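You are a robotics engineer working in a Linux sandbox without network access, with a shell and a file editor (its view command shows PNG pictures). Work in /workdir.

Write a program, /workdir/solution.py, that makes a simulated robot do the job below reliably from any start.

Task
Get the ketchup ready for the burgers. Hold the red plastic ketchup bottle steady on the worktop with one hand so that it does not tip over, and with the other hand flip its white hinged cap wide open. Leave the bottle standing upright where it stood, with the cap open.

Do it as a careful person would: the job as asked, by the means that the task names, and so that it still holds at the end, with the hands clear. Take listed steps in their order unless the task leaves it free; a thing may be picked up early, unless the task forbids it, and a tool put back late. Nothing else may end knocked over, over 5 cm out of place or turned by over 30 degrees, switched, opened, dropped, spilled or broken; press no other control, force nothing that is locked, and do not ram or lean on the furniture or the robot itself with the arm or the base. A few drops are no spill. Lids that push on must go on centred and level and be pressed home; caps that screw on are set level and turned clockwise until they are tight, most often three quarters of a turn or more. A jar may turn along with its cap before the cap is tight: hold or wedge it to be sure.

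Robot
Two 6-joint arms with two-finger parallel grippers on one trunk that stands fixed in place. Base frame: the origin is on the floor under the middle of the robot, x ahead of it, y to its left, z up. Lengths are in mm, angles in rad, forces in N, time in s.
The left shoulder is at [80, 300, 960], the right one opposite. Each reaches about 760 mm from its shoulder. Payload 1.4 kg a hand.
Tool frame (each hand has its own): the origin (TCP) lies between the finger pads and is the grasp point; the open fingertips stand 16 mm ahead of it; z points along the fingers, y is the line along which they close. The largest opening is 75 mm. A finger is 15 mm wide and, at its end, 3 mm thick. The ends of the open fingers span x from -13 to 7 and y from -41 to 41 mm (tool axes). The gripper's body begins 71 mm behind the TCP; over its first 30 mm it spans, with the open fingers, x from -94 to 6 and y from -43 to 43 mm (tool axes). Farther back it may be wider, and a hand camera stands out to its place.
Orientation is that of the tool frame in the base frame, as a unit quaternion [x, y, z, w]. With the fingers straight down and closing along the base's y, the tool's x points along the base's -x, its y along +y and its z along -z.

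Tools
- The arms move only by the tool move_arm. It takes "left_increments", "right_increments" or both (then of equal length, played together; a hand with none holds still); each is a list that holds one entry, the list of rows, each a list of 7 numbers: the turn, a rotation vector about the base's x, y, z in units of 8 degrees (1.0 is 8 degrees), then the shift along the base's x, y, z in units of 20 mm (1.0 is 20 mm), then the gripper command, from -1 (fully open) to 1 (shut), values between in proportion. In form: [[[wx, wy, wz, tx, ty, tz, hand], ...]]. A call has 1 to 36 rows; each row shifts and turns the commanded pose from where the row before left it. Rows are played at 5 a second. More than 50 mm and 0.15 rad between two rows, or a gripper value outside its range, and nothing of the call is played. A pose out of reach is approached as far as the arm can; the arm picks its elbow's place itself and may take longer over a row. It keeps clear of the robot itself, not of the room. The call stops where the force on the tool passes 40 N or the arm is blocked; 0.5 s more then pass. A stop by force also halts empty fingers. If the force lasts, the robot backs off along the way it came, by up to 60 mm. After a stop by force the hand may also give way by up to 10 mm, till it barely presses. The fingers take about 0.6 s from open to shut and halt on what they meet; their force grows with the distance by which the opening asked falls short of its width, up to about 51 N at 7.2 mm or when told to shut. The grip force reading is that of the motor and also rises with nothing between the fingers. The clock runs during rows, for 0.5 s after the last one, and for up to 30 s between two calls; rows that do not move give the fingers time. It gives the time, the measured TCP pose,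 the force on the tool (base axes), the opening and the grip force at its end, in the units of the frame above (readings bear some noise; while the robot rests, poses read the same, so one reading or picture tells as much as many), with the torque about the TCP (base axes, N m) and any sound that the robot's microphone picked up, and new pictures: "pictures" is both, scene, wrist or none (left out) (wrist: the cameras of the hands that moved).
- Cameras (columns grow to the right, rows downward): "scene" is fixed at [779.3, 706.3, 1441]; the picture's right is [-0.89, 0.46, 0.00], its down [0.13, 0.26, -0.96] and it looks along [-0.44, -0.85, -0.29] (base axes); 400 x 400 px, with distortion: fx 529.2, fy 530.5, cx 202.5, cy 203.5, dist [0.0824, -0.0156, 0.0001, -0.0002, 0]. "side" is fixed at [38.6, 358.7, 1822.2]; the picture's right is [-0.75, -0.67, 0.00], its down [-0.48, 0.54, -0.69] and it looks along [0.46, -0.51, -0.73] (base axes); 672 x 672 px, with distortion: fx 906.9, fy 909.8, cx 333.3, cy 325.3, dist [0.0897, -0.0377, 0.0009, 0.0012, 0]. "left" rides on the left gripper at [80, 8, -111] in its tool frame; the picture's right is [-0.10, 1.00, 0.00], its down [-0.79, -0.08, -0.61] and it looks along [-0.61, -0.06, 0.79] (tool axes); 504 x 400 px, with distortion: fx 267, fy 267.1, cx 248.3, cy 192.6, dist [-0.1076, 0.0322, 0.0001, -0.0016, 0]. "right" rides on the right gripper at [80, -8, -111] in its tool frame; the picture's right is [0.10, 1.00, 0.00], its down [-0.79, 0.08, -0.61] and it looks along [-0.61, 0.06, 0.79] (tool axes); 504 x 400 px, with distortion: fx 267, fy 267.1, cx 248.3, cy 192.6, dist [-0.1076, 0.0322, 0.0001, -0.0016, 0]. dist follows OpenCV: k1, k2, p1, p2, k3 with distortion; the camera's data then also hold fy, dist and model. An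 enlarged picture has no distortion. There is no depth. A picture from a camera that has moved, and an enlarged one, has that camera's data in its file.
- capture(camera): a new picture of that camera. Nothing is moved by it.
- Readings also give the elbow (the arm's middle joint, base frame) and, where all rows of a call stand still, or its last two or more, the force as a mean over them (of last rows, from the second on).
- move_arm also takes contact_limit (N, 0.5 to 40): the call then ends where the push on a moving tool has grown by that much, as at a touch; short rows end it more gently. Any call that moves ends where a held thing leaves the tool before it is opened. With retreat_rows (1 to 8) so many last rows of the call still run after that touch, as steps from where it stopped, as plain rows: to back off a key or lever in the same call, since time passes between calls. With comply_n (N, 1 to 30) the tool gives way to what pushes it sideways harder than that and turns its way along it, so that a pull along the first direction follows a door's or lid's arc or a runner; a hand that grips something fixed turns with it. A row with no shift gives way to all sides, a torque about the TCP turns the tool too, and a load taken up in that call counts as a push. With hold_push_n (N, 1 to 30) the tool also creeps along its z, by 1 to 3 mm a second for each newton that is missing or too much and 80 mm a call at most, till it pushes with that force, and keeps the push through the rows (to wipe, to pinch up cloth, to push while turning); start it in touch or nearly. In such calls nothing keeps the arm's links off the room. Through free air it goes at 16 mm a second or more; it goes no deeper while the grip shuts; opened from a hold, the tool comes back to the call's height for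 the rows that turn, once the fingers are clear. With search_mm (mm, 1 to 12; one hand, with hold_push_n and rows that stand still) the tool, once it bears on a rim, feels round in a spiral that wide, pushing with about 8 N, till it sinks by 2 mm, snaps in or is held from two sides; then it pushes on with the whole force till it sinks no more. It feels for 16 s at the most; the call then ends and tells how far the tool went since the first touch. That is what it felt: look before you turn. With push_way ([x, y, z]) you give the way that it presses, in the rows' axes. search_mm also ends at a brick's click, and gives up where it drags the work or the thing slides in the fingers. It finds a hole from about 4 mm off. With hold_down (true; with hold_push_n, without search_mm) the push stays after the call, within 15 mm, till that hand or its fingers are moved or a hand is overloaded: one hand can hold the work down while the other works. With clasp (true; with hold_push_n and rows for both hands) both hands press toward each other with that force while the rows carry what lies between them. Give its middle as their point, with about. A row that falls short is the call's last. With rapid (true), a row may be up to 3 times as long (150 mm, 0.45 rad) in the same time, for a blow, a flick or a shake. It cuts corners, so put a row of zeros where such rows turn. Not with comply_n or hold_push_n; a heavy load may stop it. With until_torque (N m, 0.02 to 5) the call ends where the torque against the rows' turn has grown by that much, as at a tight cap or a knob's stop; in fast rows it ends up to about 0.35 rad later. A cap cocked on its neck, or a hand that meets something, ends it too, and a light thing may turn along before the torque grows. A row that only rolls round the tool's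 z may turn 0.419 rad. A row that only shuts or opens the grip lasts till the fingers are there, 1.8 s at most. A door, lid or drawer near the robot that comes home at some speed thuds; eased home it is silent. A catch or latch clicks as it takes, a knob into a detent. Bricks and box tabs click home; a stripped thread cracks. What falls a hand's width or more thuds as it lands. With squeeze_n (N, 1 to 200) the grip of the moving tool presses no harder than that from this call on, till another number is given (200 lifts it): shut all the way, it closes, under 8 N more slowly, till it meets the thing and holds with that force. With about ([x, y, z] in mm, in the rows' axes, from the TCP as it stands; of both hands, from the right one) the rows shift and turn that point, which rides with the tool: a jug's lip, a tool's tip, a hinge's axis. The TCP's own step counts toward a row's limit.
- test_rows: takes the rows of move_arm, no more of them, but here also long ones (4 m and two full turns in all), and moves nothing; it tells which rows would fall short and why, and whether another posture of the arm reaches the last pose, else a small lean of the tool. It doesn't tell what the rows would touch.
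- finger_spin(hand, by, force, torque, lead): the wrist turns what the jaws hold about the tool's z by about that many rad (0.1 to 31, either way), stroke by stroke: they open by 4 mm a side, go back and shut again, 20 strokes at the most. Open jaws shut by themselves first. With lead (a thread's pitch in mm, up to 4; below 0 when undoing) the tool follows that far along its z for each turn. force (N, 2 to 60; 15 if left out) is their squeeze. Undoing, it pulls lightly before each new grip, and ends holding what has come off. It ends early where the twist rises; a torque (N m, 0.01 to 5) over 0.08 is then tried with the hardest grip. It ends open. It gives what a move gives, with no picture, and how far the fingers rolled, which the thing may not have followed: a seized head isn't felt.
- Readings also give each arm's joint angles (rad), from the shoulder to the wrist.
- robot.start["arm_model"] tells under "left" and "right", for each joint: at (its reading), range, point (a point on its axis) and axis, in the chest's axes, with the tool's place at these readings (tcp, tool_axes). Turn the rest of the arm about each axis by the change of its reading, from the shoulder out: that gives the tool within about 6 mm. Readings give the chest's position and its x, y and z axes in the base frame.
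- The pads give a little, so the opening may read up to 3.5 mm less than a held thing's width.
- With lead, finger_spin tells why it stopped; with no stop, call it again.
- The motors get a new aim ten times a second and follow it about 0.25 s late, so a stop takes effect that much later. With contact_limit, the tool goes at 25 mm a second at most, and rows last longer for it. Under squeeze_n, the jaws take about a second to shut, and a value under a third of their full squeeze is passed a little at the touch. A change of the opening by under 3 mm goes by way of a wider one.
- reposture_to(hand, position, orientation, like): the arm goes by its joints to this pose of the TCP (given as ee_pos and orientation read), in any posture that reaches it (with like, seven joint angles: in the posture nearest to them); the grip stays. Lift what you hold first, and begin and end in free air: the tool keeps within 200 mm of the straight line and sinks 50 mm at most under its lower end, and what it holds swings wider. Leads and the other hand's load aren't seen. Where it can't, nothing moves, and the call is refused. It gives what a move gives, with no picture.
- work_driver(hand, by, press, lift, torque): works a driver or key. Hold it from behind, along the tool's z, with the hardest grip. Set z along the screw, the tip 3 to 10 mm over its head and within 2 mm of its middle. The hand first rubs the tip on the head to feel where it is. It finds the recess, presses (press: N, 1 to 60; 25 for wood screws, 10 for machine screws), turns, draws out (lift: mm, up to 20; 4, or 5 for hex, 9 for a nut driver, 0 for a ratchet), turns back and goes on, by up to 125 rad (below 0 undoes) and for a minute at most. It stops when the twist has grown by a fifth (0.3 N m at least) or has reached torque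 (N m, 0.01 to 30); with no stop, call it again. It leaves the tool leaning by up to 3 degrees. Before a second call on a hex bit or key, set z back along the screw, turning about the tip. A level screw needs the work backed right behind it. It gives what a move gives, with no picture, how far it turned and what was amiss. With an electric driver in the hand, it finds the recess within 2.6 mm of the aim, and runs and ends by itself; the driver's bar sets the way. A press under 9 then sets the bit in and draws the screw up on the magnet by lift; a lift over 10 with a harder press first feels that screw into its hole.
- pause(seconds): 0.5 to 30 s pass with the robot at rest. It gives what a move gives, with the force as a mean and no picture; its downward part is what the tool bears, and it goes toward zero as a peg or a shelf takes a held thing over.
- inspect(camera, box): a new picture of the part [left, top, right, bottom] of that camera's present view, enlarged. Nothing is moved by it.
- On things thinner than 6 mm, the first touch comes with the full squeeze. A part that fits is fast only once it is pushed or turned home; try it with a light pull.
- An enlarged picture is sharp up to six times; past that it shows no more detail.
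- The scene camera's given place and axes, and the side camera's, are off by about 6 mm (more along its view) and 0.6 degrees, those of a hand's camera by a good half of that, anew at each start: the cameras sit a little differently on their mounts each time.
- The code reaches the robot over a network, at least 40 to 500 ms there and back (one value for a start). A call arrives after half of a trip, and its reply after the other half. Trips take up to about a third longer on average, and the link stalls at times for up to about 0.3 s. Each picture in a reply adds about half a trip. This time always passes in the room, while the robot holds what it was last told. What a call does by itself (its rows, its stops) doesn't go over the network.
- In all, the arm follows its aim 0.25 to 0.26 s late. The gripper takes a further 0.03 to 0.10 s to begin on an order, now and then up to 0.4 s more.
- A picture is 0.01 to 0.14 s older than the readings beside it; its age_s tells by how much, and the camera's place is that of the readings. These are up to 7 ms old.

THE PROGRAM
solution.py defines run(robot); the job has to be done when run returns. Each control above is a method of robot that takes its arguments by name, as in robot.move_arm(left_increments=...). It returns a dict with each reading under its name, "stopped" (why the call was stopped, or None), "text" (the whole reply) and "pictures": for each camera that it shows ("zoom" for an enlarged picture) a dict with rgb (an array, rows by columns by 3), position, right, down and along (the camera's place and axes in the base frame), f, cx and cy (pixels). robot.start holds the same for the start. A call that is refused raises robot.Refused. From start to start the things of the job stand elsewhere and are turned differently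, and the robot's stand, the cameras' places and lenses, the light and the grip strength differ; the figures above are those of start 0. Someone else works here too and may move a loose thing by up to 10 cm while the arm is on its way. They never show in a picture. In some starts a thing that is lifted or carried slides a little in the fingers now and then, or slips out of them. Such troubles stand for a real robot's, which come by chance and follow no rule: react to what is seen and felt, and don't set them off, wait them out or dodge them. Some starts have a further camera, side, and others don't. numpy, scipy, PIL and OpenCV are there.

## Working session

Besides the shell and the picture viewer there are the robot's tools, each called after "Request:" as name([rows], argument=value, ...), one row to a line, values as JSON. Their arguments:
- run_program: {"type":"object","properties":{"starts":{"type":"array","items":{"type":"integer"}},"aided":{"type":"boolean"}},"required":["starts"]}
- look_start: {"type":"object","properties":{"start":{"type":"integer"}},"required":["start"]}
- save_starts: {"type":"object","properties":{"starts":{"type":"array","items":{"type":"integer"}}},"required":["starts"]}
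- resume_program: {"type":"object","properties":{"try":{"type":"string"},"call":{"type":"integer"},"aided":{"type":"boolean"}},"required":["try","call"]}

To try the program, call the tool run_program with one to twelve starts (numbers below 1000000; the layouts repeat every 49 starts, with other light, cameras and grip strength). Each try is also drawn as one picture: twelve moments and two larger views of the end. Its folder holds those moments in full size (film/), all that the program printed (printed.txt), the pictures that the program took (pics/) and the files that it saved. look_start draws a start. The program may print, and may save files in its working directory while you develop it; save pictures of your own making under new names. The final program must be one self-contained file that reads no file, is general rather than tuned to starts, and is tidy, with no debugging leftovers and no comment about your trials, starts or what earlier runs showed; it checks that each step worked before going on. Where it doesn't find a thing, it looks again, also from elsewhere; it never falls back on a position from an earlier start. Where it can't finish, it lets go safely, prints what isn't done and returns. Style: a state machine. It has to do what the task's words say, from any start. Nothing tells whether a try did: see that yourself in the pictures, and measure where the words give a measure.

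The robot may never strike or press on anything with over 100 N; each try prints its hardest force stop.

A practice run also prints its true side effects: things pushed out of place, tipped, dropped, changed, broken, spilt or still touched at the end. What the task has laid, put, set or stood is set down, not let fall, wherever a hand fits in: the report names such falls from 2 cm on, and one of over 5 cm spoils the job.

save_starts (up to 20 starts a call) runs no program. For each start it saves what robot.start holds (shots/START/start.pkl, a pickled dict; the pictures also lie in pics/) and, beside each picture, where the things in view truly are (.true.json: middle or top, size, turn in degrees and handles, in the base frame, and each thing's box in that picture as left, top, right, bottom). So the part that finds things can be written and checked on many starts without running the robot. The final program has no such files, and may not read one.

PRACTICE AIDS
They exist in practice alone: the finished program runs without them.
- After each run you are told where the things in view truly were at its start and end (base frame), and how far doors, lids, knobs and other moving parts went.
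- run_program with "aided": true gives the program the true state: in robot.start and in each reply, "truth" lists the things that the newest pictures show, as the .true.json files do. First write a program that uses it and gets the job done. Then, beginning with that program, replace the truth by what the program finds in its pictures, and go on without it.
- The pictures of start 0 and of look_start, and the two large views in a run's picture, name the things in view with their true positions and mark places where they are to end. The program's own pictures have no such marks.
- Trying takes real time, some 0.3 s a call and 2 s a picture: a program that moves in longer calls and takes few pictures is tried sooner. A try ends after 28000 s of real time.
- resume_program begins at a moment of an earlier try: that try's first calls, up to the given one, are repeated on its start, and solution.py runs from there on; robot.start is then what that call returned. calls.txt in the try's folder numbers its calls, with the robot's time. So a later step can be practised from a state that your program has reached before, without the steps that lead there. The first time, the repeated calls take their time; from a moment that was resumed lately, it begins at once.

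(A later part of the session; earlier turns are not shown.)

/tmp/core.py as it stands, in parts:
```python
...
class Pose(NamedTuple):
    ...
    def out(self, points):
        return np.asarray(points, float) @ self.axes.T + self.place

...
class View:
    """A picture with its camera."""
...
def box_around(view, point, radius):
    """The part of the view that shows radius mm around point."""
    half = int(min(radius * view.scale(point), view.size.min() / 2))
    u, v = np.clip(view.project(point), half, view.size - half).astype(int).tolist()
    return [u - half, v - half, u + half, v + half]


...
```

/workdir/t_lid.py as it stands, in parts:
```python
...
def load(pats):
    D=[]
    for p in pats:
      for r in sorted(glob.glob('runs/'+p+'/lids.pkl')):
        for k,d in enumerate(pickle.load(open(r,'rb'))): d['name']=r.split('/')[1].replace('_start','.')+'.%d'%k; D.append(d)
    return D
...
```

Request:
run_program(starts=[4018,4020,4021,4023,4024,4025,4026,4031,4040,4045,4049,4059])

```text
start 4018: the program ran to its end; ended at 118 s after 81 calls; force stops 1, the hardest at 40 N; side effects: none; picture: runs/055_start4018/film.png
truly, at the start (base frame, mm): tomato ketchup bottle middle [514.0, 23.0, 1008.0], turned 153.0 degrees; tomato ketchup bottle flip lid middle [514.0, 23.0, 1110.0], turned to -0.0 degrees (shut 0.0, open 150.0); kitchen roll middle [478.0, -517.0, 1025.0], turned -60.0 degrees; tongs middle [668.0, 466.0, 925.0], turned 92.0 degrees; bun top middle [731.0, 182.0, 931.0]
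truly, at the end (base frame, mm): tomato ketchup bottle middle [506.0, 18.0, 1010.0]; tomato ketchup bottle flip lid middle [486.0, -16.0, 1113.0], turned to 150.0 degrees (shut 0.0, open 150.0); kitchen roll middle [478.0, -517.0, 1025.0], turned -60.0 degrees
truly, parts that move: tomato ketchup bottle flip lid turns from 0 (shut) to 150 (open) degrees: -0 at the start, -0 to 150 on the way, 150 at the end
left -60 -100 10: 81 100 86 84 77 46 turn -57/-60 ;
LID -1/0 fit 93 [11,-5,119] 21N  H20 [-3,0,179]; F!   [-18,10,205];
LID -1/87 fit 65 [11,1,117] 18N tip [4,48,211] [11,1,117]
LID -1/150 fit 74 [11,1,117] 18N  turn 54/57 ;/ [-2,-1] 38; 80 away [-7,-3,0] ;
LID -1/150 fit 82 [93,0,181] 0N Done: the bottle stands in place, its cap about 150 degrees open.

start 4020: the program ran to its end; ended at 175 s after 183 calls; force stops 1, the hardest at 50 N; side effects: ketchup poured by the flow law (a stand-in: does not count); ketchup was pushed out of place; picture: runs/055_start4020/film.png
truly, at the start (base frame, mm): tomato ketchup bottle middle [491.0, 28.0, 1008.0], turned -16.0 degrees; tomato ketchup bottle flip lid middle [491.0, 28.0, 1110.0], turned to -0.0 degrees (shut 0.0, open 150.0); kitchen roll middle [478.0, -417.0, 1025.0], turned -60.0 degrees; dish brush middle [450.0, -625.0, 930.0], turned -78.0 degrees; bun top middle [731.0, 282.0, 931.0]; serving platter middle [732.0, 225.0, 920.0], turned -90.0 degrees; tongs middle [668.0, 566.0, 925.0], turned 92.0 degrees; bun top middle [731.0, 169.0, 931.0]
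truly, at the end (base frame, mm): tomato ketchup bottle middle [518.0, 91.0, 1010.0]; tomato ketchup bottle flip lid middle [486.0, 115.0, 1113.0], turned to 150.0 degrees (shut 0.0, open 150.0); kitchen roll middle [478.0, -417.0, 1025.0], turned -60.0 degrees
truly, parts that move: tomato ketchup bottle flip lid turns from 0 (shut) to 150 (open) degrees: -0 at the start, -0 to 150 on the way, 150 at the end
left -55 60 0: 87 88 94 91 70 53 turn -56/-55 ;
LID -1/3 fit 41 [-7,-5,117] 22N  H20 [3,-1,181]; F!   [-45,-16,212];
LID -1/0 fit 68 [-7,-11,116] 22N  up [29,11,206];
LID -1/0 fit 66 [-5,-7,116] 22N  H20 [2,-1,179];  [-1,0,252];
LID -1/0 fit 55 [-3,-12,116] 22N  up [29,11,206];
LID -1/0 fit 50 [-6,-7,117] 22N  H20 [2,0,180];  [-2,6,232];
LID -1/81 fit 61 [-12,6,116] 17N tip [-4,48,206] [-11,5,117]
LID -1/147 fit 63 [-10,3,117] 17N  turn 56/56 ;/ [0,-3] 47;/ [1,-3] 50;/ [1,-4] 47; 8 96 90 away [29,69,6] ; 86 84 86 away [27,65,6] ; 88 82 87 away [23,69,7] ;Not done: the bottle stands about 73 mm from where it stood.

start 4021: the program ran to its end; ended at 102 s after 79 calls; force stops 1, the hardest at 40 N; side effects: none; picture: runs/055_start4021/film.png
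truly, at the start (base frame, mm): tomato ketchup bottle middle [463.0, -44.0, 1008.0], turned -18.0 degrees; tomato ketchup bottle flip lid middle [463.0, -44.0, 1110.0], turned to -0.0 degrees (shut 0.0, open 150.0); kitchen roll middle [478.0, -417.0, 1025.0], turned -60.0 degrees; dish brush middle [450.0, -625.0, 930.0], turned -78.0 degrees; bun top middle [731.0, 282.0, 931.0]; serving platter middle [732.0, 225.0, 920.0], turned -90.0 degrees; tongs middle [668.0, 566.0, 925.0], turned 92.0 degrees; bun top middle [731.0, 169.0, 931.0]
truly, at the end (base frame, mm): tomato ketchup bottle middle [466.0, -42.0, 1010.0]; tomato ketchup bottle flip lid middle [478.0, -4.0, 1114.0], turned to 146.4 degrees (shut 0.0, open 150.0); kitchen roll middle [478.0, -417.0, 1025.0], turned -60.0 degrees
truly, parts that move: tomato ketchup bottle flip lid turns from 0 (shut) to 150 (open) degrees: -0 at the start, -0 to 146.4 on the way, 146.4 at the end
left -60 60 20: 92 93 91 94 81 53 turn -61/-60 ;
LID -1/3 fit 43 [-7,-5,116] 21N  H20 [2,0,180]; F!   [-1,-2,214];
LID -1/33 fit 89 [-8,-2,117] 20N tip [-4,47,206] [-8,0,116]
LID -1/153 fit 64 [-8,0,116] 17N  turn 62/61 ;/ [-1,1] 54; 84 away [7,1,-1] ;
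LID -1/144 fit 90 [-93,-3,182] 0N Done: the bottle stands in place, its cap about 144 degrees open.

start 4023: the program ran to its end; ended at 103 s after 98 calls; force stops 1, the hardest at 40 N; side effects: none; picture: runs/055_start4023/film.png
truly, at the start (base frame, mm): tomato ketchup bottle middle [492.0, 102.0, 1008.0], turned 9.0 degrees; tomato ketchup bottle flip lid middle [492.0, 102.0, 1110.0], turned to -0.0 degrees (shut 0.0, open 150.0); kitchen roll middle [428.0, -417.0, 1025.0], turned -60.0 degrees; dish brush middle [400.0, -625.0, 930.0], turned -78.0 degrees; washing-up liquid middle [410.0, -800.0, 979.0], turned -90.0 degrees; bun top middle [681.0, 282.0, 931.0]; sponge middle [550.0, -680.0, 926.0]; serving platter middle [682.0, 225.0, 920.0], turned -90.0 degrees; bun top middle [681.0, 169.0, 931.0]; tongs middle [618.0, 566.0, 925.0], turned 92.0 degrees
truly, at the end (base frame, mm): tomato ketchup bottle middle [494.0, 108.0, 1010.0]; tomato ketchup bottle flip lid middle [487.0, 147.0, 1113.0], turned to 150.0 degrees (shut 0.0, open 150.0); kitchen roll middle [428.0, -417.0, 1025.0], turned -60.0 degrees; bun top middle [681.0, 169.0, 931.0]
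truly, parts that move: tomato ketchup bottle flip lid turns from 0 (shut) to 150 (open) degrees: -0 at the start, -0 to 150 on the way, 150 at the end; washing-up liquid pump slides from 0 (shut) to 13 (open) mm: -0 at the start, -0 to -0 on the way, -0 at the end
left -70 50 0: 86 82 87 75 80 59 turn -72/-70 ;
LID -1/3 fit 56 [-8,-8,116] 20N  H20 [3,-1,179]; F!   [-11,-2,214];
LID -1/24 fit 93 [-7,-7,118] 21N  up [36,9,229];
LID -1/48 fit 93 [-9,-2,117] 18N tip [-3,49,216] [-9,-1,117]
LID -1/150 fit 91 [-9,-1,117] 18N  turn 73/72 ;/ [-1,-1] 50; 70 away [7,6,0] ;
LID -1/147 fit 40 [-97,-7,182] 0N Done: the bottle stands in place, its cap about 147 degrees open.

start 4024: the program ran to its end; ended at 140 s after 115 calls; force stops 1, the hardest at 40 N; side effects: none; picture: runs/055_start4024/film.png
truly, at the start (base frame, mm): tomato ketchup bottle middle [516.0, 191.0, 1008.0], turned 144.0 degrees; tomato ketchup bottle flip lid middle [516.0, 191.0, 1110.0], turned to -0.0 degrees (shut 0.0, open 150.0); kitchen roll middle [478.0, -367.0, 1025.0], turned -60.0 degrees; serving platter middle [732.0, 275.0, 920.0], turned -90.0 degrees; bun top middle [731.0, 332.0, 931.0]; bun top middle [731.0, 219.0, 931.0]
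truly, at the end (base frame, mm): tomato ketchup bottle middle [511.0, 194.0, 1010.0]; tomato ketchup bottle flip lid middle [487.0, 162.0, 1113.0], turned to 150.0 degrees (shut 0.0, open 150.0); kitchen roll middle [478.0, -367.0, 1025.0], turned -60.0 degrees
truly, parts that move: tomato ketchup bottle flip lid turns from 0 (shut) to 150 (open) degrees: -0 at the start, -0 to 150 on the way, 150 at the end
left -40 -110 0: 65 97 97 95 73 56 turn -37/-40 ;
LID -1/0 fit 100 [9,0,116] 21N  H5 [-2,1,178];  [-5,0,214];
LID -1/3 fit 81 [9,0,116] 20N  up [-1,24,214];
LID -1/3 fit 75 [9,1,116] 20N  H5 [-3,1,178]; F!   [-7,5,200];
LID -1/51 fit 85 [11,0,116] 18N tip [4,49,213] [10,-1,116]
LID -1/150 fit 82 [10,-1,116] 18N  turn 36/37 ;/ [0,-1] 47; 78 away [0,-1,0] ;
LID -1/150 fit 90 [83,0,185] 0N Done: the bottle stands in place, its cap about 150 degrees open.

start 4025: the program ran to its end; ended at 102 s after 74 calls; force stops 1, the hardest at 40 N; side effects: none; picture: runs/055_start4025/film.png
truly, at the start (base frame, mm): tomato ketchup bottle middle [455.0, -66.0, 1008.0], turned -116.0 degrees; tomato ketchup bottle flip lid middle [455.0, -66.0, 1110.0], turned to -0.0 degrees (shut 0.0, open 150.0); kitchen roll middle [478.0, -417.0, 1025.0], turned -60.0 degrees; bun top middle [731.0, 282.0, 931.0]; serving platter middle [732.0, 225.0, 920.0], turned -90.0 degrees; tongs middle [668.0, 566.0, 925.0], turned 92.0 degrees; bun top middle [731.0, 169.0, 931.0]
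truly, at the end (base frame, mm): tomato ketchup bottle middle [454.0, -67.0, 1010.0]; tomato ketchup bottle flip lid middle [489.0, -85.0, 1113.0], turned to 150.0 degrees (shut 0.0, open 150.0); kitchen roll middle [478.0, -417.0, 1025.0], turned -60.0 degrees
truly, parts that move: tomato ketchup bottle flip lid turns from 0 (shut) to 150 (open) degrees: -0 at the start, -0 to 150 on the way, 150 at the end
right 5 -60 0: 100 93 98 82 68 25
LID -1/3 fit 63 [8,-2,116] 21N  H20 [-2,-1,180]; F!   [-3,-1,202];
LID -1/63 fit 94 [8,-1,115] 17N tip [2,50,216] [8,-1,115]
LID -1/150 fit 94 [8,-1,115] 17N / [0,0] 44; 72 away [2,4,-3] ;
LID -1/150 fit 68 [92,1,180] 0N Done: the bottle stands in place, its cap about 150 degrees open.

start 4026: the program ran to its end; ended at 122 s after 99 calls; force stops 0; side effects: none; picture: runs/055_start4026/film.png
truly, at the start (base frame, mm): tomato ketchup bottle middle [527.0, 145.0, 1008.0], turned 120.0 degrees; tomato ketchup bottle flip lid middle [527.0, 145.0, 1110.0], turned to -0.0 degrees (shut 0.0, open 150.0); kitchen roll middle [478.0, -367.0, 1025.0], turned -60.0 degrees; serving platter middle [732.0, 275.0, 920.0], turned -90.0 degrees; bun top middle [731.0, 332.0, 931.0]; bun top middle [731.0, 219.0, 931.0]
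truly, at the end (base frame, mm): tomato ketchup bottle middle [527.0, 145.0, 1010.0]; tomato ketchup bottle flip lid middle [491.0, 129.0, 1113.0], turned to 150.0 degrees (shut 0.0, open 150.0); kitchen roll middle [478.0, -367.0, 1025.0], turned -60.0 degrees
truly, parts that move: tomato ketchup bottle flip lid turns from 0 (shut) to 150 (open) degrees: -0 at the start, -0 to 150 on the way, 150 at the end
left -15 -110 0: 94 100 95 94 83 51 turn -11/-15 ;
LID -1/0 fit 100 [10,-2,117] 20N  H10 [-2,1,180];  [-2,4,204];
LID -1/27 fit 90 [8,3,118] 22N  up [3,30,237];
LID -1/51 fit 92 [8,2,116] 18N tip [4,49,215] [8,1,116]
LID -1/150 fit 90 [8,1,116] 18N  turn 11/11 ;/ [2,0] 48; 82 away [3,-4,0] ;
LID -1/150 fit 93 [94,-6,180] 0N Done: the bottle stands in place, its cap about 150 degrees open.

start 4031: the program ran to its end; ended at 506 s after 476 calls; force stops 5, the hardest at 40 N; side effects: none; picture: runs/055_start4031/film.png
truly, at the start (base frame, mm): tomato ketchup bottle middle [586.0, -27.0, 1008.0], turned 14.0 degrees; tomato ketchup bottle flip lid middle [586.0, -27.0, 1110.0], turned to -0.0 degrees (shut 0.0, open 150.0); kitchen roll middle [578.0, -417.0, 1025.0], turned -60.0 degrees; dish brush middle [550.0, -625.0, 930.0], turned -78.0 degrees; bun top middle [831.0, 282.0, 931.0]; serving platter middle [832.0, 225.0, 920.0], turned -90.0 degrees
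truly, at the end (base frame, mm): tomato ketchup bottle middle [579.0, -25.0, 1008.0]; tomato ketchup bottle flip lid middle [579.0, -25.0, 1109.0], turned to 0.6 degrees (shut 0.0, open 150.0); kitchen roll middle [578.0, -417.0, 1025.0], turned -60.0 degrees
truly, parts that move: tomato ketchup bottle flip lid turns from 0 (shut) to 150 (open) degrees: -0 at the start, -1 to 43.1 on the way, 0.6 at the end
right 70 110 10: 97 96 86 84 84 51 turn 65/70 ;
LID -1/3 fit 80 [-12,-5,117] 21N  H10 [2,0,178];  [2,1,208];
LID -1/3 fit 70 [-7,6,117] 20N  up [-5,25,213];
LID -1/45 fit 87 [-7,5,118] 20N tip [-3,48,210] [-6,5,116]
LID -1/0 fit 91 [-8,3,115] 17N  H10 [3,0,179];  [-2,2,229];
LID -1/0 fit 93 [-12,1,113] 18N  up [-2,25,211];
LID -1/0 fit 95 [-11,0,113] 17N  H10 [2,3,179];  [-2,1,206];
LID -1/0 fit 94 [-12,-1,112] 16N  up [-4,28,209];
LID -1/0 fit 75 [-11,0,112] 17N  H10 [2,1,172];  [1,-1,195];
LID -1/0 fit 78 [-11,-1,112] 17N  up [-8,37,229];
LID -1/3 fit 92 [-10,0,112] 17N  H10 [3,0,179];  [-12,0,214];
LID -1/0 fit 89 [-11,0,112] 17N  up [-5,29,212];
LID -1/0 fit 95 [-11,-1,112] 16N  H10 [3,1,177];  [-3,1,206];
LID -1/0 fit 90 [-11,0,112] 17N  up [-2,23,208];
LID -1/0 fit 91 [-10,0,112] 17N  H10 [3,3,179]; F!   [12,-5,209];
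LID -1/0 fit 97 [-9,0,112] 17N  up [-7,28,210];
LID -1/0 fit 95 [-9,1,113] 17N  H10 [3,2,178];  [-2,-1,200];
LID -1/0 fit 90 [-9,0,112] 16N  up [-5,27,209];
LID -1/0 fit 87 [-9,0,113] 16N  H10 [2,0,178];  [-3,4,232];
LID -1/3 fit 86 [-10,0,112] 16N  up [-5,25,210];
LID -1/3 fit 95 [-9,1,113] 16N  H10 [2,1,177]; F!   [-1,-2,204];
LID -1/3 fit 97 [-10,0,112] 17N  up [-3,27,212];
LID -1/3 fit 87 [-9,1,113] 16N  H10 [3,2,181]; F!   [8,-7,206];
LID -1/3 fit 95 [-10,-1,112] 16N  up [-6,27,212];
LID -1/3 fit 86 [-9,0,113] 17N  H10 [4,2,178]; F!   [2,0,202];
LID -1/3 fit 97 [-10,0,112] 16N  up [-7,27,209];
LID -1/3 fit 89 [-10,1,113] 16N  H10 [4,2,178]; F!   [11,-6,207];
LID -1/0 fit 93 [-9,0,112] 16N  up [-5,26,210];
LID -1/3 fit 89 [-9,1,112] 16N  H10 [3,1,179];  [-2,-2,202];
LID -1/0 fit 88 [-10,0,112] 16N  up [-8,30,209];
LID -1/0 fit 83 [-10,1,112] 16N Not done: the cap is open by only about 0 degrees.
 turn -64/-65 ;/ [2,0] 35;

start 4040: the program ran to its end; ended at 93 s after 84 calls; force stops 1, the hardest at 40 N; side effects: none; picture: runs/055_start4040/film.png
truly, at the start (base frame, mm): tomato ketchup bottle middle [487.0, -82.0, 1008.0], turned 38.0 degrees; tomato ketchup bottle flip lid middle [487.0, -82.0, 1110.0], turned to -0.0 degrees (shut 0.0, open 150.0); kitchen roll middle [478.0, -417.0, 1025.0], turned -60.0 degrees; dish brush middle [450.0, -625.0, 930.0], turned -78.0 degrees; bun top middle [731.0, 282.0, 931.0]; serving platter middle [732.0, 225.0, 920.0], turned -90.0 degrees; tongs middle [668.0, 566.0, 925.0], turned 92.0 degrees; bun top middle [731.0, 169.0, 931.0]
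truly, at the end (base frame, mm): tomato ketchup bottle middle [477.0, -81.0, 1010.0]; tomato ketchup bottle flip lid middle [450.0, -53.0, 1113.0], turned to 150.0 degrees (shut 0.0, open 150.0); kitchen roll middle [478.0, -417.0, 1025.0], turned -60.0 degrees
truly, parts that move: tomato ketchup bottle flip lid turns from 0 (shut) to 150 (open) degrees: -0 at the start, -0 to 150 on the way, 150 at the end
right 40 100 10: 72 100 97 94 80 49 turn 35/40 ;
LID -1/0 fit 94 [-11,-5,118] 20N  H20 [4,-1,180]; F!   [19,18,195];
LID -1/102 fit 61 [-8,0,119] 18N tip [-5,48,212] [-8,0,118]
LID -1/153 fit 81 [-7,0,118] 18N  turn -32/-35 ;/ [3,-2] 40;/ [1,-2] 44; 81 away [-7,5,-1] ;
LID -1/150 fit 82 [-92,-1,184] 0N Done: the bottle stands in place, its cap about 150 degrees open.

start 4045: the program ran to its end; ended at 87 s after 84 calls; force stops 1, the hardest at 40 N; side effects: none; picture: runs/055_start4045/film.png
truly, at the start (base frame, mm): tomato ketchup bottle middle [494.0, -28.0, 1008.0], turned -10.0 degrees; tomato ketchup bottle flip lid middle [494.0, -28.0, 1110.0], turned to -0.0 degrees (shut 0.0, open 150.0); kitchen roll middle [478.0, -417.0, 1025.0], turned -60.0 degrees; dish brush middle [450.0, -625.0, 930.0], turned -78.0 degrees; bun top middle [731.0, 282.0, 931.0]; serving platter middle [732.0, 225.0, 920.0], turned -90.0 degrees; tongs middle [668.0, 566.0, 925.0], turned 92.0 degrees; bun top middle [731.0, 169.0, 931.0]
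truly, at the end (base frame, mm): tomato ketchup bottle middle [498.0, -21.0, 1010.0]; tomato ketchup bottle flip lid middle [503.0, 19.0, 1113.0], turned to 150.0 degrees (shut 0.0, open 150.0); kitchen roll middle [478.0, -417.0, 1025.0], turned -60.0 degrees
truly, parts that move: tomato ketchup bottle flip lid turns from 0 (shut) to 150 (open) degrees: -0 at the start, -0 to 150 on the way, 150 at the end
left -70 60 10: 86 90 89 77 60 44 turn -71/-70 ;
LID -1/3 fit 89 [-7,-7,116] 21N  H20 [3,-3,178]; F!   [4,-8,195];
LID -1/69 fit 84 [-6,-6,117] 18N tip [-1,51,217] [-6,-6,116]
LID -1/150 fit 96 [-10,2,117] 18N  turn 72/71 ;/ [2,-2] 50;/ [1,-1] 60; 67 away [5,8,-1] ;
LID -1/150 fit 90 [-94,-2,181] 0N Done: the bottle stands in place, its cap about 150 degrees open.

start 4049: the program ran to its end; ended at 106 s after 86 calls; force stops 1, the hardest at 40 N; side effects: none; picture: runs/055_start4049/film.png
truly, at the start (base frame, mm): tomato ketchup bottle middle [619.0, -71.0, 1008.0], turned -143.0 degrees; tomato ketchup bottle flip lid middle [619.0, -71.0, 1110.0], turned to -0.0 degrees (shut 0.0, open 150.0); kitchen roll middle [528.0, -467.0, 1025.0], turned -60.0 degrees
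truly, at the end (base frame, mm): tomato ketchup bottle middle [619.0, -69.0, 1010.0]; tomato ketchup bottle flip lid middle [643.0, -101.0, 1113.0], turned to 150.0 degrees (shut 0.0, open 150.0); kitchen roll middle [528.0, -467.0, 1025.0], turned -60.0 degrees
truly, parts that move: tomato ketchup bottle flip lid turns from 0 (shut) to 150 (open) degrees: -0 at the start, -0 to 150 on the way, 150 at the end
right 50 -30 0: 91 96 90 89 85 47 turn 52/50 ;
LID -1/0 fit 53 [4,-7,117] 20N  H15 [0,-2,177]; F!   [25,-5,218];
LID -1/63 fit 94 [10,2,118] 16N tip [1,50,220] [8,1,118]
LID -1/147 fit 97 [8,1,118] 17N  turn -52/-52 ;/ [3,0] 50;/ [-2,-1] 56; 85 away [4,5,-2] ;
LID -1/150 fit 82 [93,1,177] 0N Done: the bottle stands in place, its cap about 150 degrees open.

start 4059: the program ran to its end; ended at 95 s after 82 calls; force stops 1, the hardest at 40 N; side effects: none; picture: runs/055_start4059/film.png
truly, at the start (base frame, mm): tomato ketchup bottle middle [638.0, -13.0, 1005.0], turned -119.0 degrees; tomato ketchup bottle flip lid middle [638.0, -13.0, 1108.0], turned to -0.0 degrees (shut 0.0, open 150.0); kitchen roll middle [428.0, -417.0, 1025.0], turned -60.0 degrees; dish brush middle [400.0, -625.0, 930.0], turned -78.0 degrees; washing-up liquid middle [410.0, -800.0, 979.0], turned -90.0 degrees; washing-up liquid pump middle [420.0, -800.0, 1079.0], slid to -0.0 (shut 0.0, open 13.0); bun top middle [681.0, 282.0, 931.0]; sponge middle [550.0, -680.0, 926.0]; serving platter middle [682.0, 225.0, 920.0], turned -90.0 degrees; bun top middle [681.0, 169.0, 931.0]; tongs middle [618.0, 566.0, 925.0], turned 92.0 degrees; tap lever middle [654.0, -595.0, 965.0], turned to -0.0 degrees (shut 0.0, open 50.0)
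truly, at the end (base frame, mm): tomato ketchup bottle middle [646.0, -20.0, 1007.0]; tomato ketchup bottle flip lid middle [677.0, -43.0, 1111.0], turned to 150.0 degrees (shut 0.0, open 150.0); kitchen roll middle [428.0, -417.0, 1025.0], turned -60.0 degrees
truly, parts that move: tomato ketchup bottle flip lid turns from 0 (shut) to 150 (open) degrees: -0 at the start, -0 to 150 on the way, 150 at the end; washing-up liquid pump slides from 0 (shut) to 13 (open) mm: -0 at the start, -0 to -0 on the way, -0 at the end; tap lever turns from 0 (shut) to 50 (open) degrees: -0 at the start, -0 to -0 on the way, -0 at the end
right 25 -30 0: 80 87 87 87 74 57 turn 27/25 ;
LID -1/6 fit 55 [3,-6,116] 23N  H20 [-2,-2,177]; F!   [0,-7,200];
LID -1/75 fit 90 [1,-6,116] 18N tip [1,50,218] [5,-3,117]
LID -1/150 fit 74 [6,-3,117] 17N  turn -28/-27 ;/ [2,0] 49; 82 away [11,-2,-2] ;
LID -1/150 fit 88 [93,1,180] 0N Done: the bottle stands in place, its cap about 150 degrees open.
```

```bash
cd /workdir; ls runs/055_start4020/film; ls runs/055_start4020/pics/*.png | xargs -n1 basename | tr '\n' ' '; python3 trace.py 055_start4020 left 120 170; python3 - <<'E'
import cv2,glob,numpy as np
fs=sorted(glob.glob('runs/055_start4020/film/*.png')); print(cv2.imread(fs[0]).shape)
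E
```

```text
00_0s.png
01_13s.png
02_24s.png
03_41s.png
04_58s.png
05_70s.png
06_87s.png
07_98s.png
08_117s.png
09_137s.png
10_152s.png
11_175s.png
000_left.png 000_right.png 000_scene.png 000_side.png 006_scene.png 008_left.png 009_zoom.png 012_right.png 013_zoom.png 015_right.png 018_right.png 021_left.png 023_left.png 027_left.png 030_left.png 043_right.png 044_zoom.png 048_right.png 049_zoom.png 061_right.png 062_zoom.png 065_right.png 066_zoom.png 075_right.png 076_zoom.png 080_right.png 081_zoom.png 092_right.png 093_zoom.png 096_right.png 097_zoom.png 105_right.png 106_zoom.png 110_right.png 111_zoom.png 122_right.png 123_zoom.png 136_right.png 137_zoom.png 142_left.png 144_left.png 146_left.png 157_left.png 159_left.png 160_zoom.png 162_left.png 165_left.png 169_left.png 173_left.png 185_left.png 189_left.png 193_left.png 205_left.png 121 l 12 [0,0,57] [-6,-6,0] -> [490,32,1021] [-16,-1,0] w39 F [0,0,-1] 
123 l 3 [0,0,0] [2,5,0] -> [492,35,1021] [-16,-1,0] w39 F [-2,-1,1] 
125 l 3 [0,0,0] [1,7,0] -> [493,37,1020] [-16,-1,0] w39 F [2,-4,0] 
127 l 3 [0,0,0] [0,8,0] -> [492,42,1020] [-17,-1,0] w39 F [4,-5,-1] 
128 l 2 [0,0,0] [0,0,0] -> [491,40,1020] [-17,-1,-1] w44 F [0,-1,1] 
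129 l 2 [0,0,0] [0,0,0] -> [493,43,1022] [-17,-2,-1] w49 F [-6,1,0] 
130 l 2 [0,0,0] [0,0,0] -> [494,42,1031] [-16,-4,-1] w54 F [0,-1,0] 
131 l 2 [0,0,0] [0,0,0] -> [494,42,1032] [-17,-4,-1] w58 F [1,0,-2] 
132 l 1 [0,0,0] [0,0,0] -> [492,38,1032] [-18,-4,-1] w75 F [-1,0,1] 
133 l 6 [0,0,0] [-79,22,0] -> [418,73,1022] [-15,-2,0] w75 F [4,-3,-1] 
134 l 2 [0,2,0] [-30,-11,27] -> [385,64,1045] [-16,0,0] w75 F [2,0,-3] 
136 l 7 [13,32,-15] [-143,123,45] -> [243,186,1092] [-31,35,-2] w75 F [0,-3,-4] 
139 l 9 [5,-17,46] [121,-99,-20] -> [363,88,1075] [18,18,5] w75 F [0,4,-4] 
141 l 9 [7,-17,46] [118,-98,-23] -> [402,55,1068] [34,13,5] w75 F [0,9,-3] 
143 l 8 [5,-13,30] [96,-21,-38] -> [409,49,1068] [34,12,2] w75 F [0,10,-3] 
144 l 7 [7,-10,30] [89,-15,-38] -> [412,51,1068] [34,12,2] w75 F [1,-3,1] 
145 l 7 [6,-10,30] [86,-18,-39] -> [414,53,1066] [35,12,2] w75 F [0,5,-1] 
147 l 9 [7,-11,29] [111,35,-42] -> [424,54,1062] [36,11,2] w75 F [1,8,-2] 
148 l 8 [7,-10,28] [101,33,-38] -> [432,56,1058] [37,11,1] w75 F [1,10,-3] 
149 l 7 [7,-8,27] [93,31,-34] -> [436,59,1057] [37,10,1] w75 F [1,4,-2] 
151 l 7 [7,-8,26] [89,29,-33] -> [438,64,1058] [38,10,2] w75 F [0,0,1] 
152 l 7 [6,-9,26] [86,24,-33] -> [446,61,1054] [38,10,0] w75 F [1,7,-2] 
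153 l 6 [7,-7,25] [79,27,-29] -> [449,63,1052] [39,9,0] w75 F [1,10,-2] 
154 l 6 [7,-7,24] [75,25,-28] -> [451,65,1050] [39,9,0] w75 F [2,7,-3] 
155 l 1 [0,0,0] [0,0,0] -> [452,66,1049] [39,9,1] w0 F [1,4,-2] 
157 l 1 [0,0,0] [0,0,0] -> [451,67,1048] [39,9,2] w75 F [3,-3,0] 
158 l 2 [0,0,0] [-13,-27,0] -> [452,62,1053] [39,9,-1] w75 F [1,7,-2] 
159 l 5 [6,-6,24] [24,-69,-1] -> [453,61,1052] [39,9,-1] w75 F [3,7,-1] 
161 l 5 [7,-6,24] [43,-31,-23] -> [453,62,1052] [39,9,0] w75 F [0,9,-2] 
162 l 5 [6,-7,24] [42,-32,-22] -> [454,64,1050] [39,9,1] w75 F [1,1,0] 
163 l 5 [6,-7,24] [42,-33,-21] -> [458,59,1048] [39,9,-1] w75 F [2,8,-2] 
165 l 6 [7,-5,24] [67,28,-24] -> [460,62,1048] [40,9,-1] w75 F [1,3,0] 
166 l 5 [7,-6,24] [65,25,-24] -> [463,64,1048] [40,8,0] w75 F [1,0,0] 
167 l 5 [7,-6,23] [62,22,-23] -> [466,66,1046] [40,8,-1] w75 F [1,2,0] 
169 l 5 [7,-6,23] [59,21,-22] -> [469,65,1044] [41,8,-2] w75 F [1,8,-2] 
170 l 5 [7,-5,23] [55,22,-20] -> [469,68,1043] [41,8,0] w75 F [2,1,0] 
(400, 640, 3)
```

View /workdir/runs/055_start4020/film.png

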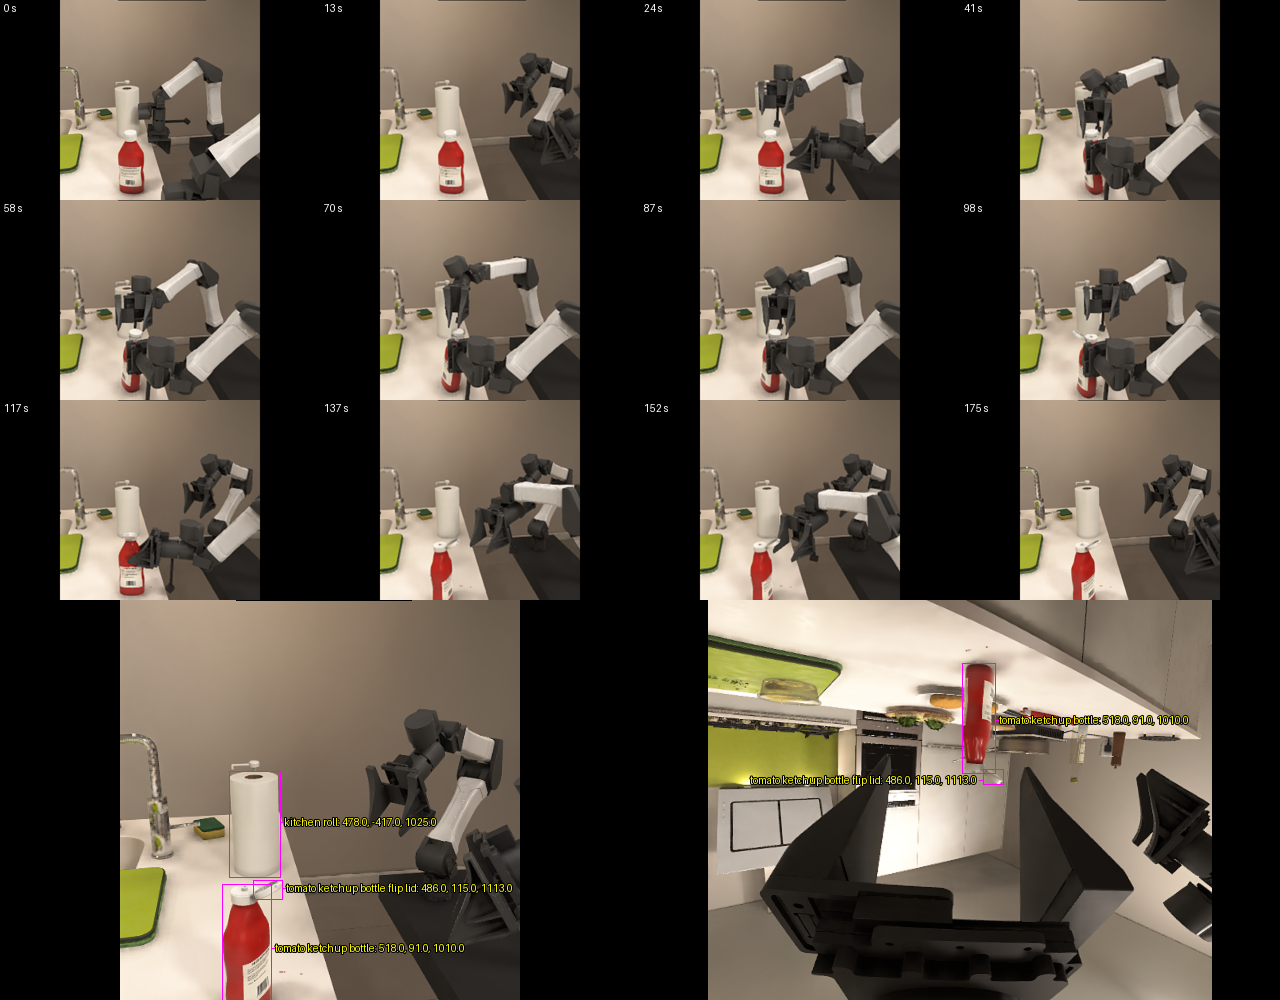

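```bash
cd /workdir; cat > mkreplay.py <<'E'
import pickle,sys
run,lo,hi=sys.argv[1],int(sys.argv[2]),int(sys.argv[3]); P=sys.argv[4]; cams=sys.argv[5].split(','); rad=int(sys.argv[6]) if len(sys.argv)>6 else 130
L=pickle.load(open(f'runs/{run}/out.pkl','rb'))
calls=[(n,kw) for n,kw,r in L[lo+1:hi+1]]
open('solution.py','w').write(open('/tmp/core.py').read()+'''
CALLS=%r
def run(robot):
    ims=[]; V={}
    def shot(tag,last):
        row=[]; T={}
        for cam in %r:
            v=View(robot.capture(camera=cam)['pictures'][cam]) if cam not in V or cam in ('left','right') else V[cam]; V[cam]=v
            r=robot.inspect(camera=cam,box=box_around(v,np.array(%s,float),%d)); im=cv2.resize(r['pictures']['zoom']['rgb'][...,::-1],(250,250),interpolation=cv2.INTER_AREA); row.append(im[::-1,::-1] if cam in ('left','right') else im)
            T.update({t['name'].split()[-1]:t for t in r.get('truth') or []})
        print(tag,T.get('bottle',{}).get('centre'),T.get('lid',{}).get('pivot'),T.get('lid',{}).get('axis'),T.get('lid',{}).get('now'),[(last[s+'_ee_pos'],last[s+'_grip_width'],last[s+'_grasp_force']) for s in ('left','right') if last])
        ims.append(np.vstack(row))
    shot('a',None)
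    for i,(n,kw) in enumerate(CALLS):
        r=getattr(robot,n)(**kw)
        if n=='move_arm': shot(i+%d,r)
    cv2.imwrite('m.png',np.hstack(ims))
'''%(calls,cams,P,rad,lo+1))
E
python3 mkreplay.py 055_start4020 126 133 '[495,40,1010]' scene,left; python3 - <<'E'
import pickle
L=pickle.load(open('runs/055_start4020/out.pkl','rb'))
for i in range(125,135): r=L[i][2]; print(i,L[i][0],r.get('clock'),r.get('left_grip_width'),r.get('left_grasp_force'),r.get('left_wrist_torque'),[l for l in r['text'].split('\n') if 'sound' in l.lower() or 'heard' in l.lower()])
E
```

```text
125 move_arm 119.2 39.2 17.4 [-0.01, 0.1, 0.03] []
126 capture None None None None []
127 move_arm 120.6 39.2 18.0 [-0.02, 0.09, 0.06] []
128 move_arm 123.2 43.5 0.0 [-0.06, 0.0, -0.05] []
129 move_arm 124.3 48.6 0.4 [-0.13, 0.41, 0.81] []
130 move_arm 125.3 53.7 0.6 [0.13, 0.01, -0.02] []
131 move_arm 126.5 58.3 0.0 [-0.02, -0.15, 0.06] []
132 move_arm 127.5 74.6 0.0 [0.05, -0.11, -0.01] []
133 move_arm 129.2 74.7 0.1 [-0.03, 0.03, -0.08] []
134 move_arm 130.2 74.7 0.1 [-0.06, -0.09, -0.06] []
```

Request:
resume_program(try="055_start4020", call=126, aided=true)

```text
start 4020: the program ran to its end; ended at 131 s after 32 calls; force stops 1, the hardest at 50 N; side effects: ketchup tipped; ketchup poured by the flow law (a stand-in: does not count); ketchup was pushed out of place; picture: runs/056_start4020/film.png
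truly, at the start (base frame, mm): tomato ketchup bottle middle [491.0, 28.0, 1008.0], turned -16.0 degrees; tomato ketchup bottle flip lid middle [491.0, 28.0, 1110.0], turned to -0.0 degrees (shut 0.0, open 150.0); kitchen roll middle [478.0, -417.0, 1025.0], turned -60.0 degrees; dish brush middle [450.0, -625.0, 930.0], turned -78.0 degrees; bun top middle [731.0, 282.0, 931.0]; serving platter middle [732.0, 225.0, 920.0], turned -90.0 degrees; tongs middle [668.0, 566.0, 925.0], turned 92.0 degrees; bun top middle [731.0, 169.0, 931.0]
truly, at the end (base frame, mm): tomato ketchup bottle middle [506.0, 70.0, 935.0]; tomato ketchup bottle flip lid middle [615.0, 28.0, 960.0], turned to 99.9 degrees (shut 0.0, open 150.0); bun top middle [731.0, 169.0, 931.0]; kitchen roll middle [478.0, -417.0, 1025.0], turned -60.0 degrees; serving platter middle [732.0, 225.0, 920.0], turned -90.0 degrees; bun top middle [731.0, 282.0, 931.0]
truly, parts that move: tomato ketchup bottle flip lid turns from 0 (shut) to 150 (open) degrees: -0 at the start, -0 to 150 on the way, 99.9 at the end
a [492.0, 34.0, 1009.0] [496.0, 45.0, 1107.0] [-0.98, 0.22, 0.02] 150.0 []
127 [491.0, 38.0, 1009.0] [495.0, 52.0, 1107.0] [-0.98, 0.22, 0.01] 150.0 [([492.5, 42.1, 1019.7], 38.8, 17.6), ([232.5, -174.3, 1089.9], 75.3, 0.0)]
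128 [492.0, 43.0, 1010.0] [497.0, 62.0, 1106.0] [-0.97, 0.23, 0.0] 150.0 [([492.0, 40.0, 1019.8], 43.3, 0.0), ([232.4, -174.3, 1090.1], 75.3, 0.2)]
129 [512.0, 63.0, 1012.0] [529.0, 67.0, 1110.0] [-0.73, -0.67, 0.16] 150.0 [([496.0, 45.6, 1027.4], 48.4, 0.0), ([232.4, -174.2, 1090.2], 75.3, 0.1)]
130 [500.0, 63.0, 1010.0] [538.0, 53.0, 1100.0] [-0.75, -0.61, 0.25] 101.8 [([492.7, 38.0, 1029.4], 53.2, 0.0), ([232.4, -174.2, 1090.3], 75.3, 0.0)]
131 [506.0, 70.0, 935.0] [597.0, 35.0, 953.0] [-0.36, -0.93, 0.0] 99.9 [([492.7, 42.7, 1021.2], 58.2, 0.0), ([232.3, -174.1, 1090.4], 75.3, 0.0)]
132 [506.0, 70.0, 935.0] [597.0, 35.0, 953.0] [-0.36, -0.93, -0.01] 99.9 [([493.0, 42.3, 1019.7], 74.9, 0.1), ([232.3, -174.1, 1090.4], 75.3, 0.0)]
133 [506.0, 70.0, 935.0] [597.0, 35.0, 953.0] [-0.36, -0.93, -0.01] 99.9 [([417.7, 73.2, 1020.7], 74.9, 0.0), ([232.3, -174.1, 1090.5], 75.3, 0.1)]
```

View /workdir/runs/056_start4020/m.png

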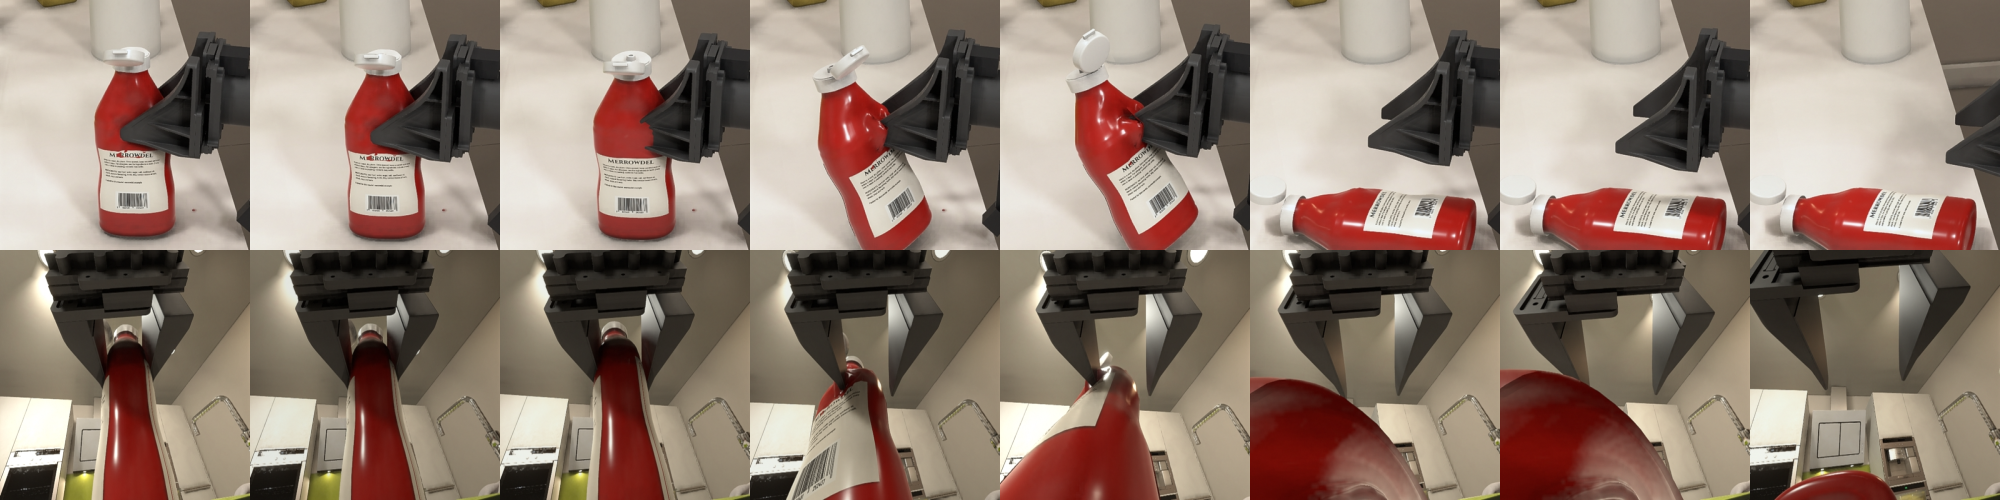

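```bash
cd /workdir; cat > mkexp.py <<'E'
import pickle,sys
# usage: mkexp.py RUN POINT CAMS RAD SIZE  < body using C(i), shot(tag), grip(side,opening,rows)
run,P,cams,rad,size=sys.argv[1:6]
L=pickle.load(open(f'runs/{run}/out.pkl','rb'))
calls=[(n,kw) for n,kw,r in L]
body=''.join('        '+l for l in sys.stdin)
open('solution.py','w').write(open('/tmp/core.py').read()+'''
CALLS=%r
def run(robot):
    ims=[]; V={}; last={}
    def shot(tag,side='left'):
        row=[]; T={}
        for cam in %r:
            v=View(robot.capture(camera=cam)['pictures'][cam]) if cam not in V or cam in ('left','right') else V[cam]; V[cam]=v
            r=robot.inspect(camera=cam,box=box_around(v,np.array(%s,float),%s)); im=cv2.resize((255*(r['pictures']['zoom']['rgb'][...,::-1]/255)**.7).astype(np.uint8),(%s,)*2,interpolation=cv2.INTER_AREA); row.append(im[::-1,::-1] if cam in ('left','right') else im)
            T.update({t['name'].split()[-1]:t for t in r.get('truth') or []})
        print(tag,T.get('bottle',{}).get('centre'),T.get('lid',{}).get('pivot'),T.get('lid',{}).get('axis'),T.get('lid',{}).get('now'),*[last.get(side+k) for k in ('_ee_pos','_grip_width','_grasp_force')])
        ims.append(np.vstack(row))
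    def C(*I):
        for i in I: last.update(getattr(robot,CALLS[i][0])(**CALLS[i][1]))
    def grip(side,openings,**kw): last.update(robot.move_arm(**{side+'_increments':[[[0]*6+[1-2*o/75] for o in openings]]},**kw))
    try:
%s
    finally: cv2.imwrite('m.png',np.hstack(ims))
'''%(calls,cams.split(','),P,rad,size,body))
E
python3 mkexp.py 055_start4020 '[492,40,1027]' scene,left 45 380 <<'E'
shot('a'); C(127); shot('b'); robot.pause(seconds=4); shot('wait'); grip('left',[75]); shot('fast')
E
```

```text
(no output)
```

Request:
resume_program(try="055_start4020", call=126, aided=true)

```text
start 4020: the program ran to its end; ended at 128 s after 16 calls; force stops 0; side effects: ketchup poured by the flow law (a stand-in: does not count); picture: runs/057_start4020/film.png
truly, at the start (base frame, mm): tomato ketchup bottle middle [491.0, 28.0, 1008.0], turned -16.0 degrees; tomato ketchup bottle flip lid middle [491.0, 28.0, 1110.0], turned to -0.0 degrees (shut 0.0, open 150.0); kitchen roll middle [478.0, -417.0, 1025.0], turned -60.0 degrees; dish brush middle [450.0, -625.0, 930.0], turned -78.0 degrees; bun top middle [731.0, 282.0, 931.0]; serving platter middle [732.0, 225.0, 920.0], turned -90.0 degrees; tongs middle [668.0, 566.0, 925.0], turned 92.0 degrees; bun top middle [731.0, 169.0, 931.0]
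truly, at the end (base frame, mm): tomato ketchup bottle middle [492.0, 43.0, 1010.0]; tomato ketchup bottle flip lid middle [501.0, 82.0, 1113.0], turned to 150.0 degrees (shut 0.0, open 150.0); bun top middle [731.0, 169.0, 931.0]; serving platter middle [732.0, 225.0, 920.0], turned -90.0 degrees; bun top middle [731.0, 282.0, 931.0]; kitchen roll middle [478.0, -417.0, 1025.0], turned -60.0 degrees
truly, parts that move: tomato ketchup bottle flip lid turns from 0 (shut) to 150 (open) degrees: -0 at the start, -0 to 150 on the way, 150 at the end
a [492.0, 34.0, 1009.0] [496.0, 45.0, 1107.0] [-0.98, 0.22, 0.02] 150.0 None None None
b [491.0, 38.0, 1009.0] [495.0, 52.0, 1107.0] [-0.98, 0.22, 0.01] 150.0 [492.7, 42.2, 1019.9] 38.8 17.3
wait [492.0, 40.0, 1009.0] [496.0, 54.0, 1106.0] [-0.97, 0.23, 0.01] 150.0 [492.7, 42.2, 1019.9] 38.8 17.3
fast [492.0, 44.0, 1010.0] [497.0, 64.0, 1106.0] [-0.97, 0.23, 0.0] 150.0 [491.9, 41.4, 1019.4] 74.9 0.0
```

View /workdir/runs/057_start4020/m.png

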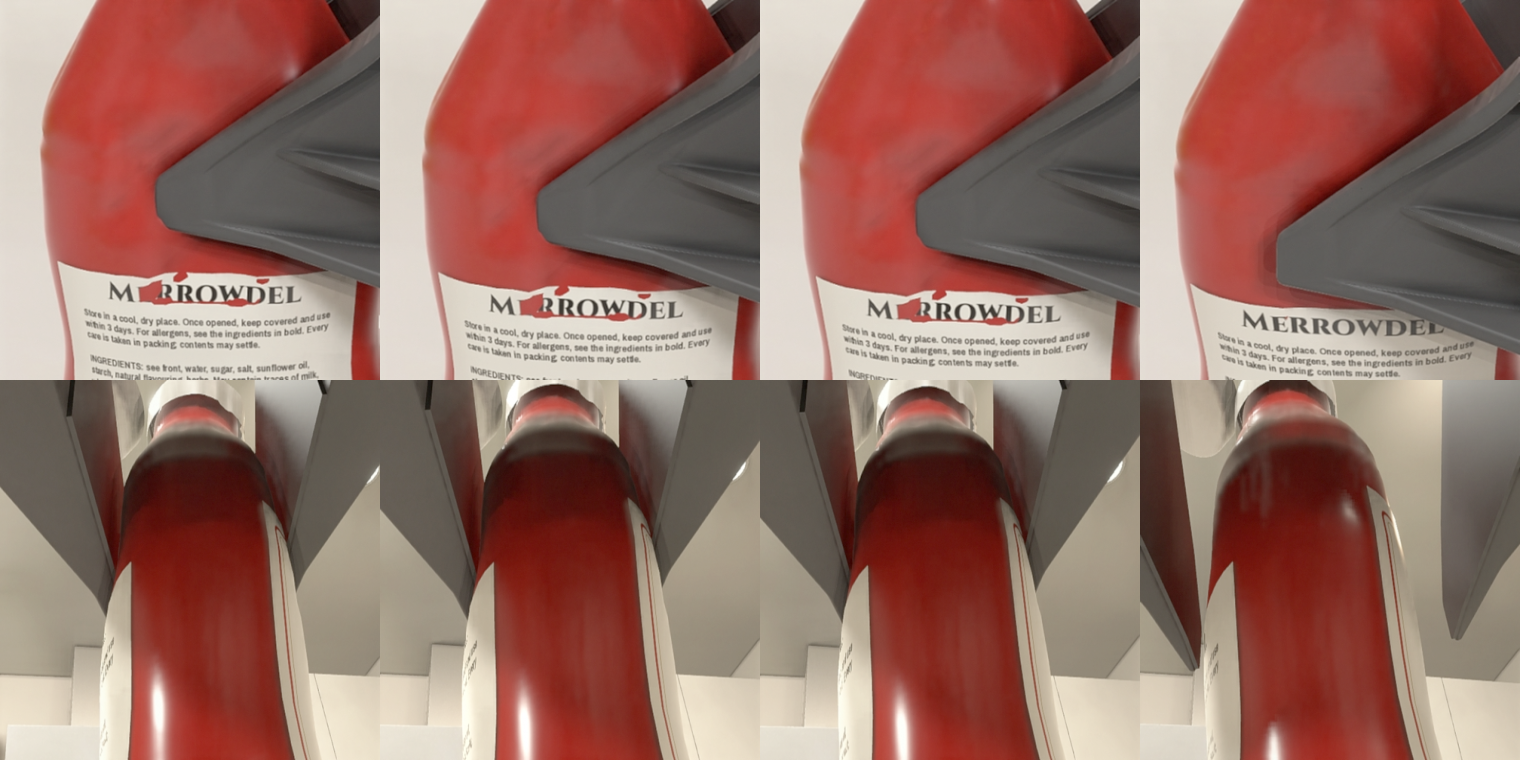

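```bash
cd /workdir; python3 mkexp.py 055_start4020 '[492,40,1027]' scene,left 45 380 <<'E'
grip('left',[43,43]); shot('43'); robot.pause(seconds=3); shot('wait'); grip('left',[48,48]); shot('48'); grip('left',[53,53]); shot('53')
E
```

```text
(no output)
```

Request:
resume_program(try="055_start4020", call=126, aided=true)

```text
start 4020: the program ran to its end; ended at 129 s after 17 calls; force stops 0; side effects: ketchup poured by the flow law (a stand-in: does not count); ketchup is still touched; picture: runs/058_start4020/film.png
truly, at the start (base frame, mm): tomato ketchup bottle middle [491.0, 28.0, 1008.0], turned -16.0 degrees; tomato ketchup bottle flip lid middle [491.0, 28.0, 1110.0], turned to -0.0 degrees (shut 0.0, open 150.0); kitchen roll middle [478.0, -417.0, 1025.0], turned -60.0 degrees; dish brush middle [450.0, -625.0, 930.0], turned -78.0 degrees; bun top middle [731.0, 282.0, 931.0]; serving platter middle [732.0, 225.0, 920.0], turned -90.0 degrees; tongs middle [668.0, 566.0, 925.0], turned 92.0 degrees; bun top middle [731.0, 169.0, 931.0]
truly, at the end (base frame, mm): tomato ketchup bottle middle [492.0, 40.0, 1010.0]; tomato ketchup bottle flip lid middle [501.0, 77.0, 1113.0], turned to 150.0 degrees (shut 0.0, open 150.0); bun top middle [731.0, 169.0, 931.0]; serving platter middle [732.0, 225.0, 920.0], turned -90.0 degrees; bun top middle [731.0, 282.0, 931.0]; kitchen roll middle [478.0, -417.0, 1025.0], turned -60.0 degrees
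truly, parts that move: tomato ketchup bottle flip lid turns from 0 (shut) to 150 (open) degrees: -0 at the start, -0 to 150 on the way, 150 at the end
43 [491.0, 37.0, 1010.0] [496.0, 54.0, 1107.0] [-0.97, 0.24, 0.0] 150.0 [493.3, 38.1, 1020.4] 43.7 4.3
wait [491.0, 37.0, 1010.0] [496.0, 54.0, 1107.0] [-0.97, 0.24, 0.0] 150.0 [493.3, 38.1, 1020.4] 43.7 4.3
48 [492.0, 38.0, 1010.0] [496.0, 56.0, 1107.0] [-0.97, 0.24, 0.0] 150.0 [493.3, 38.1, 1020.2] 47.6 0.1
53 [492.0, 40.0, 1010.0] [497.0, 59.0, 1106.0] [-0.97, 0.24, 0.0] 150.0 [493.2, 38.1, 1020.2] 52.5 0.1
```

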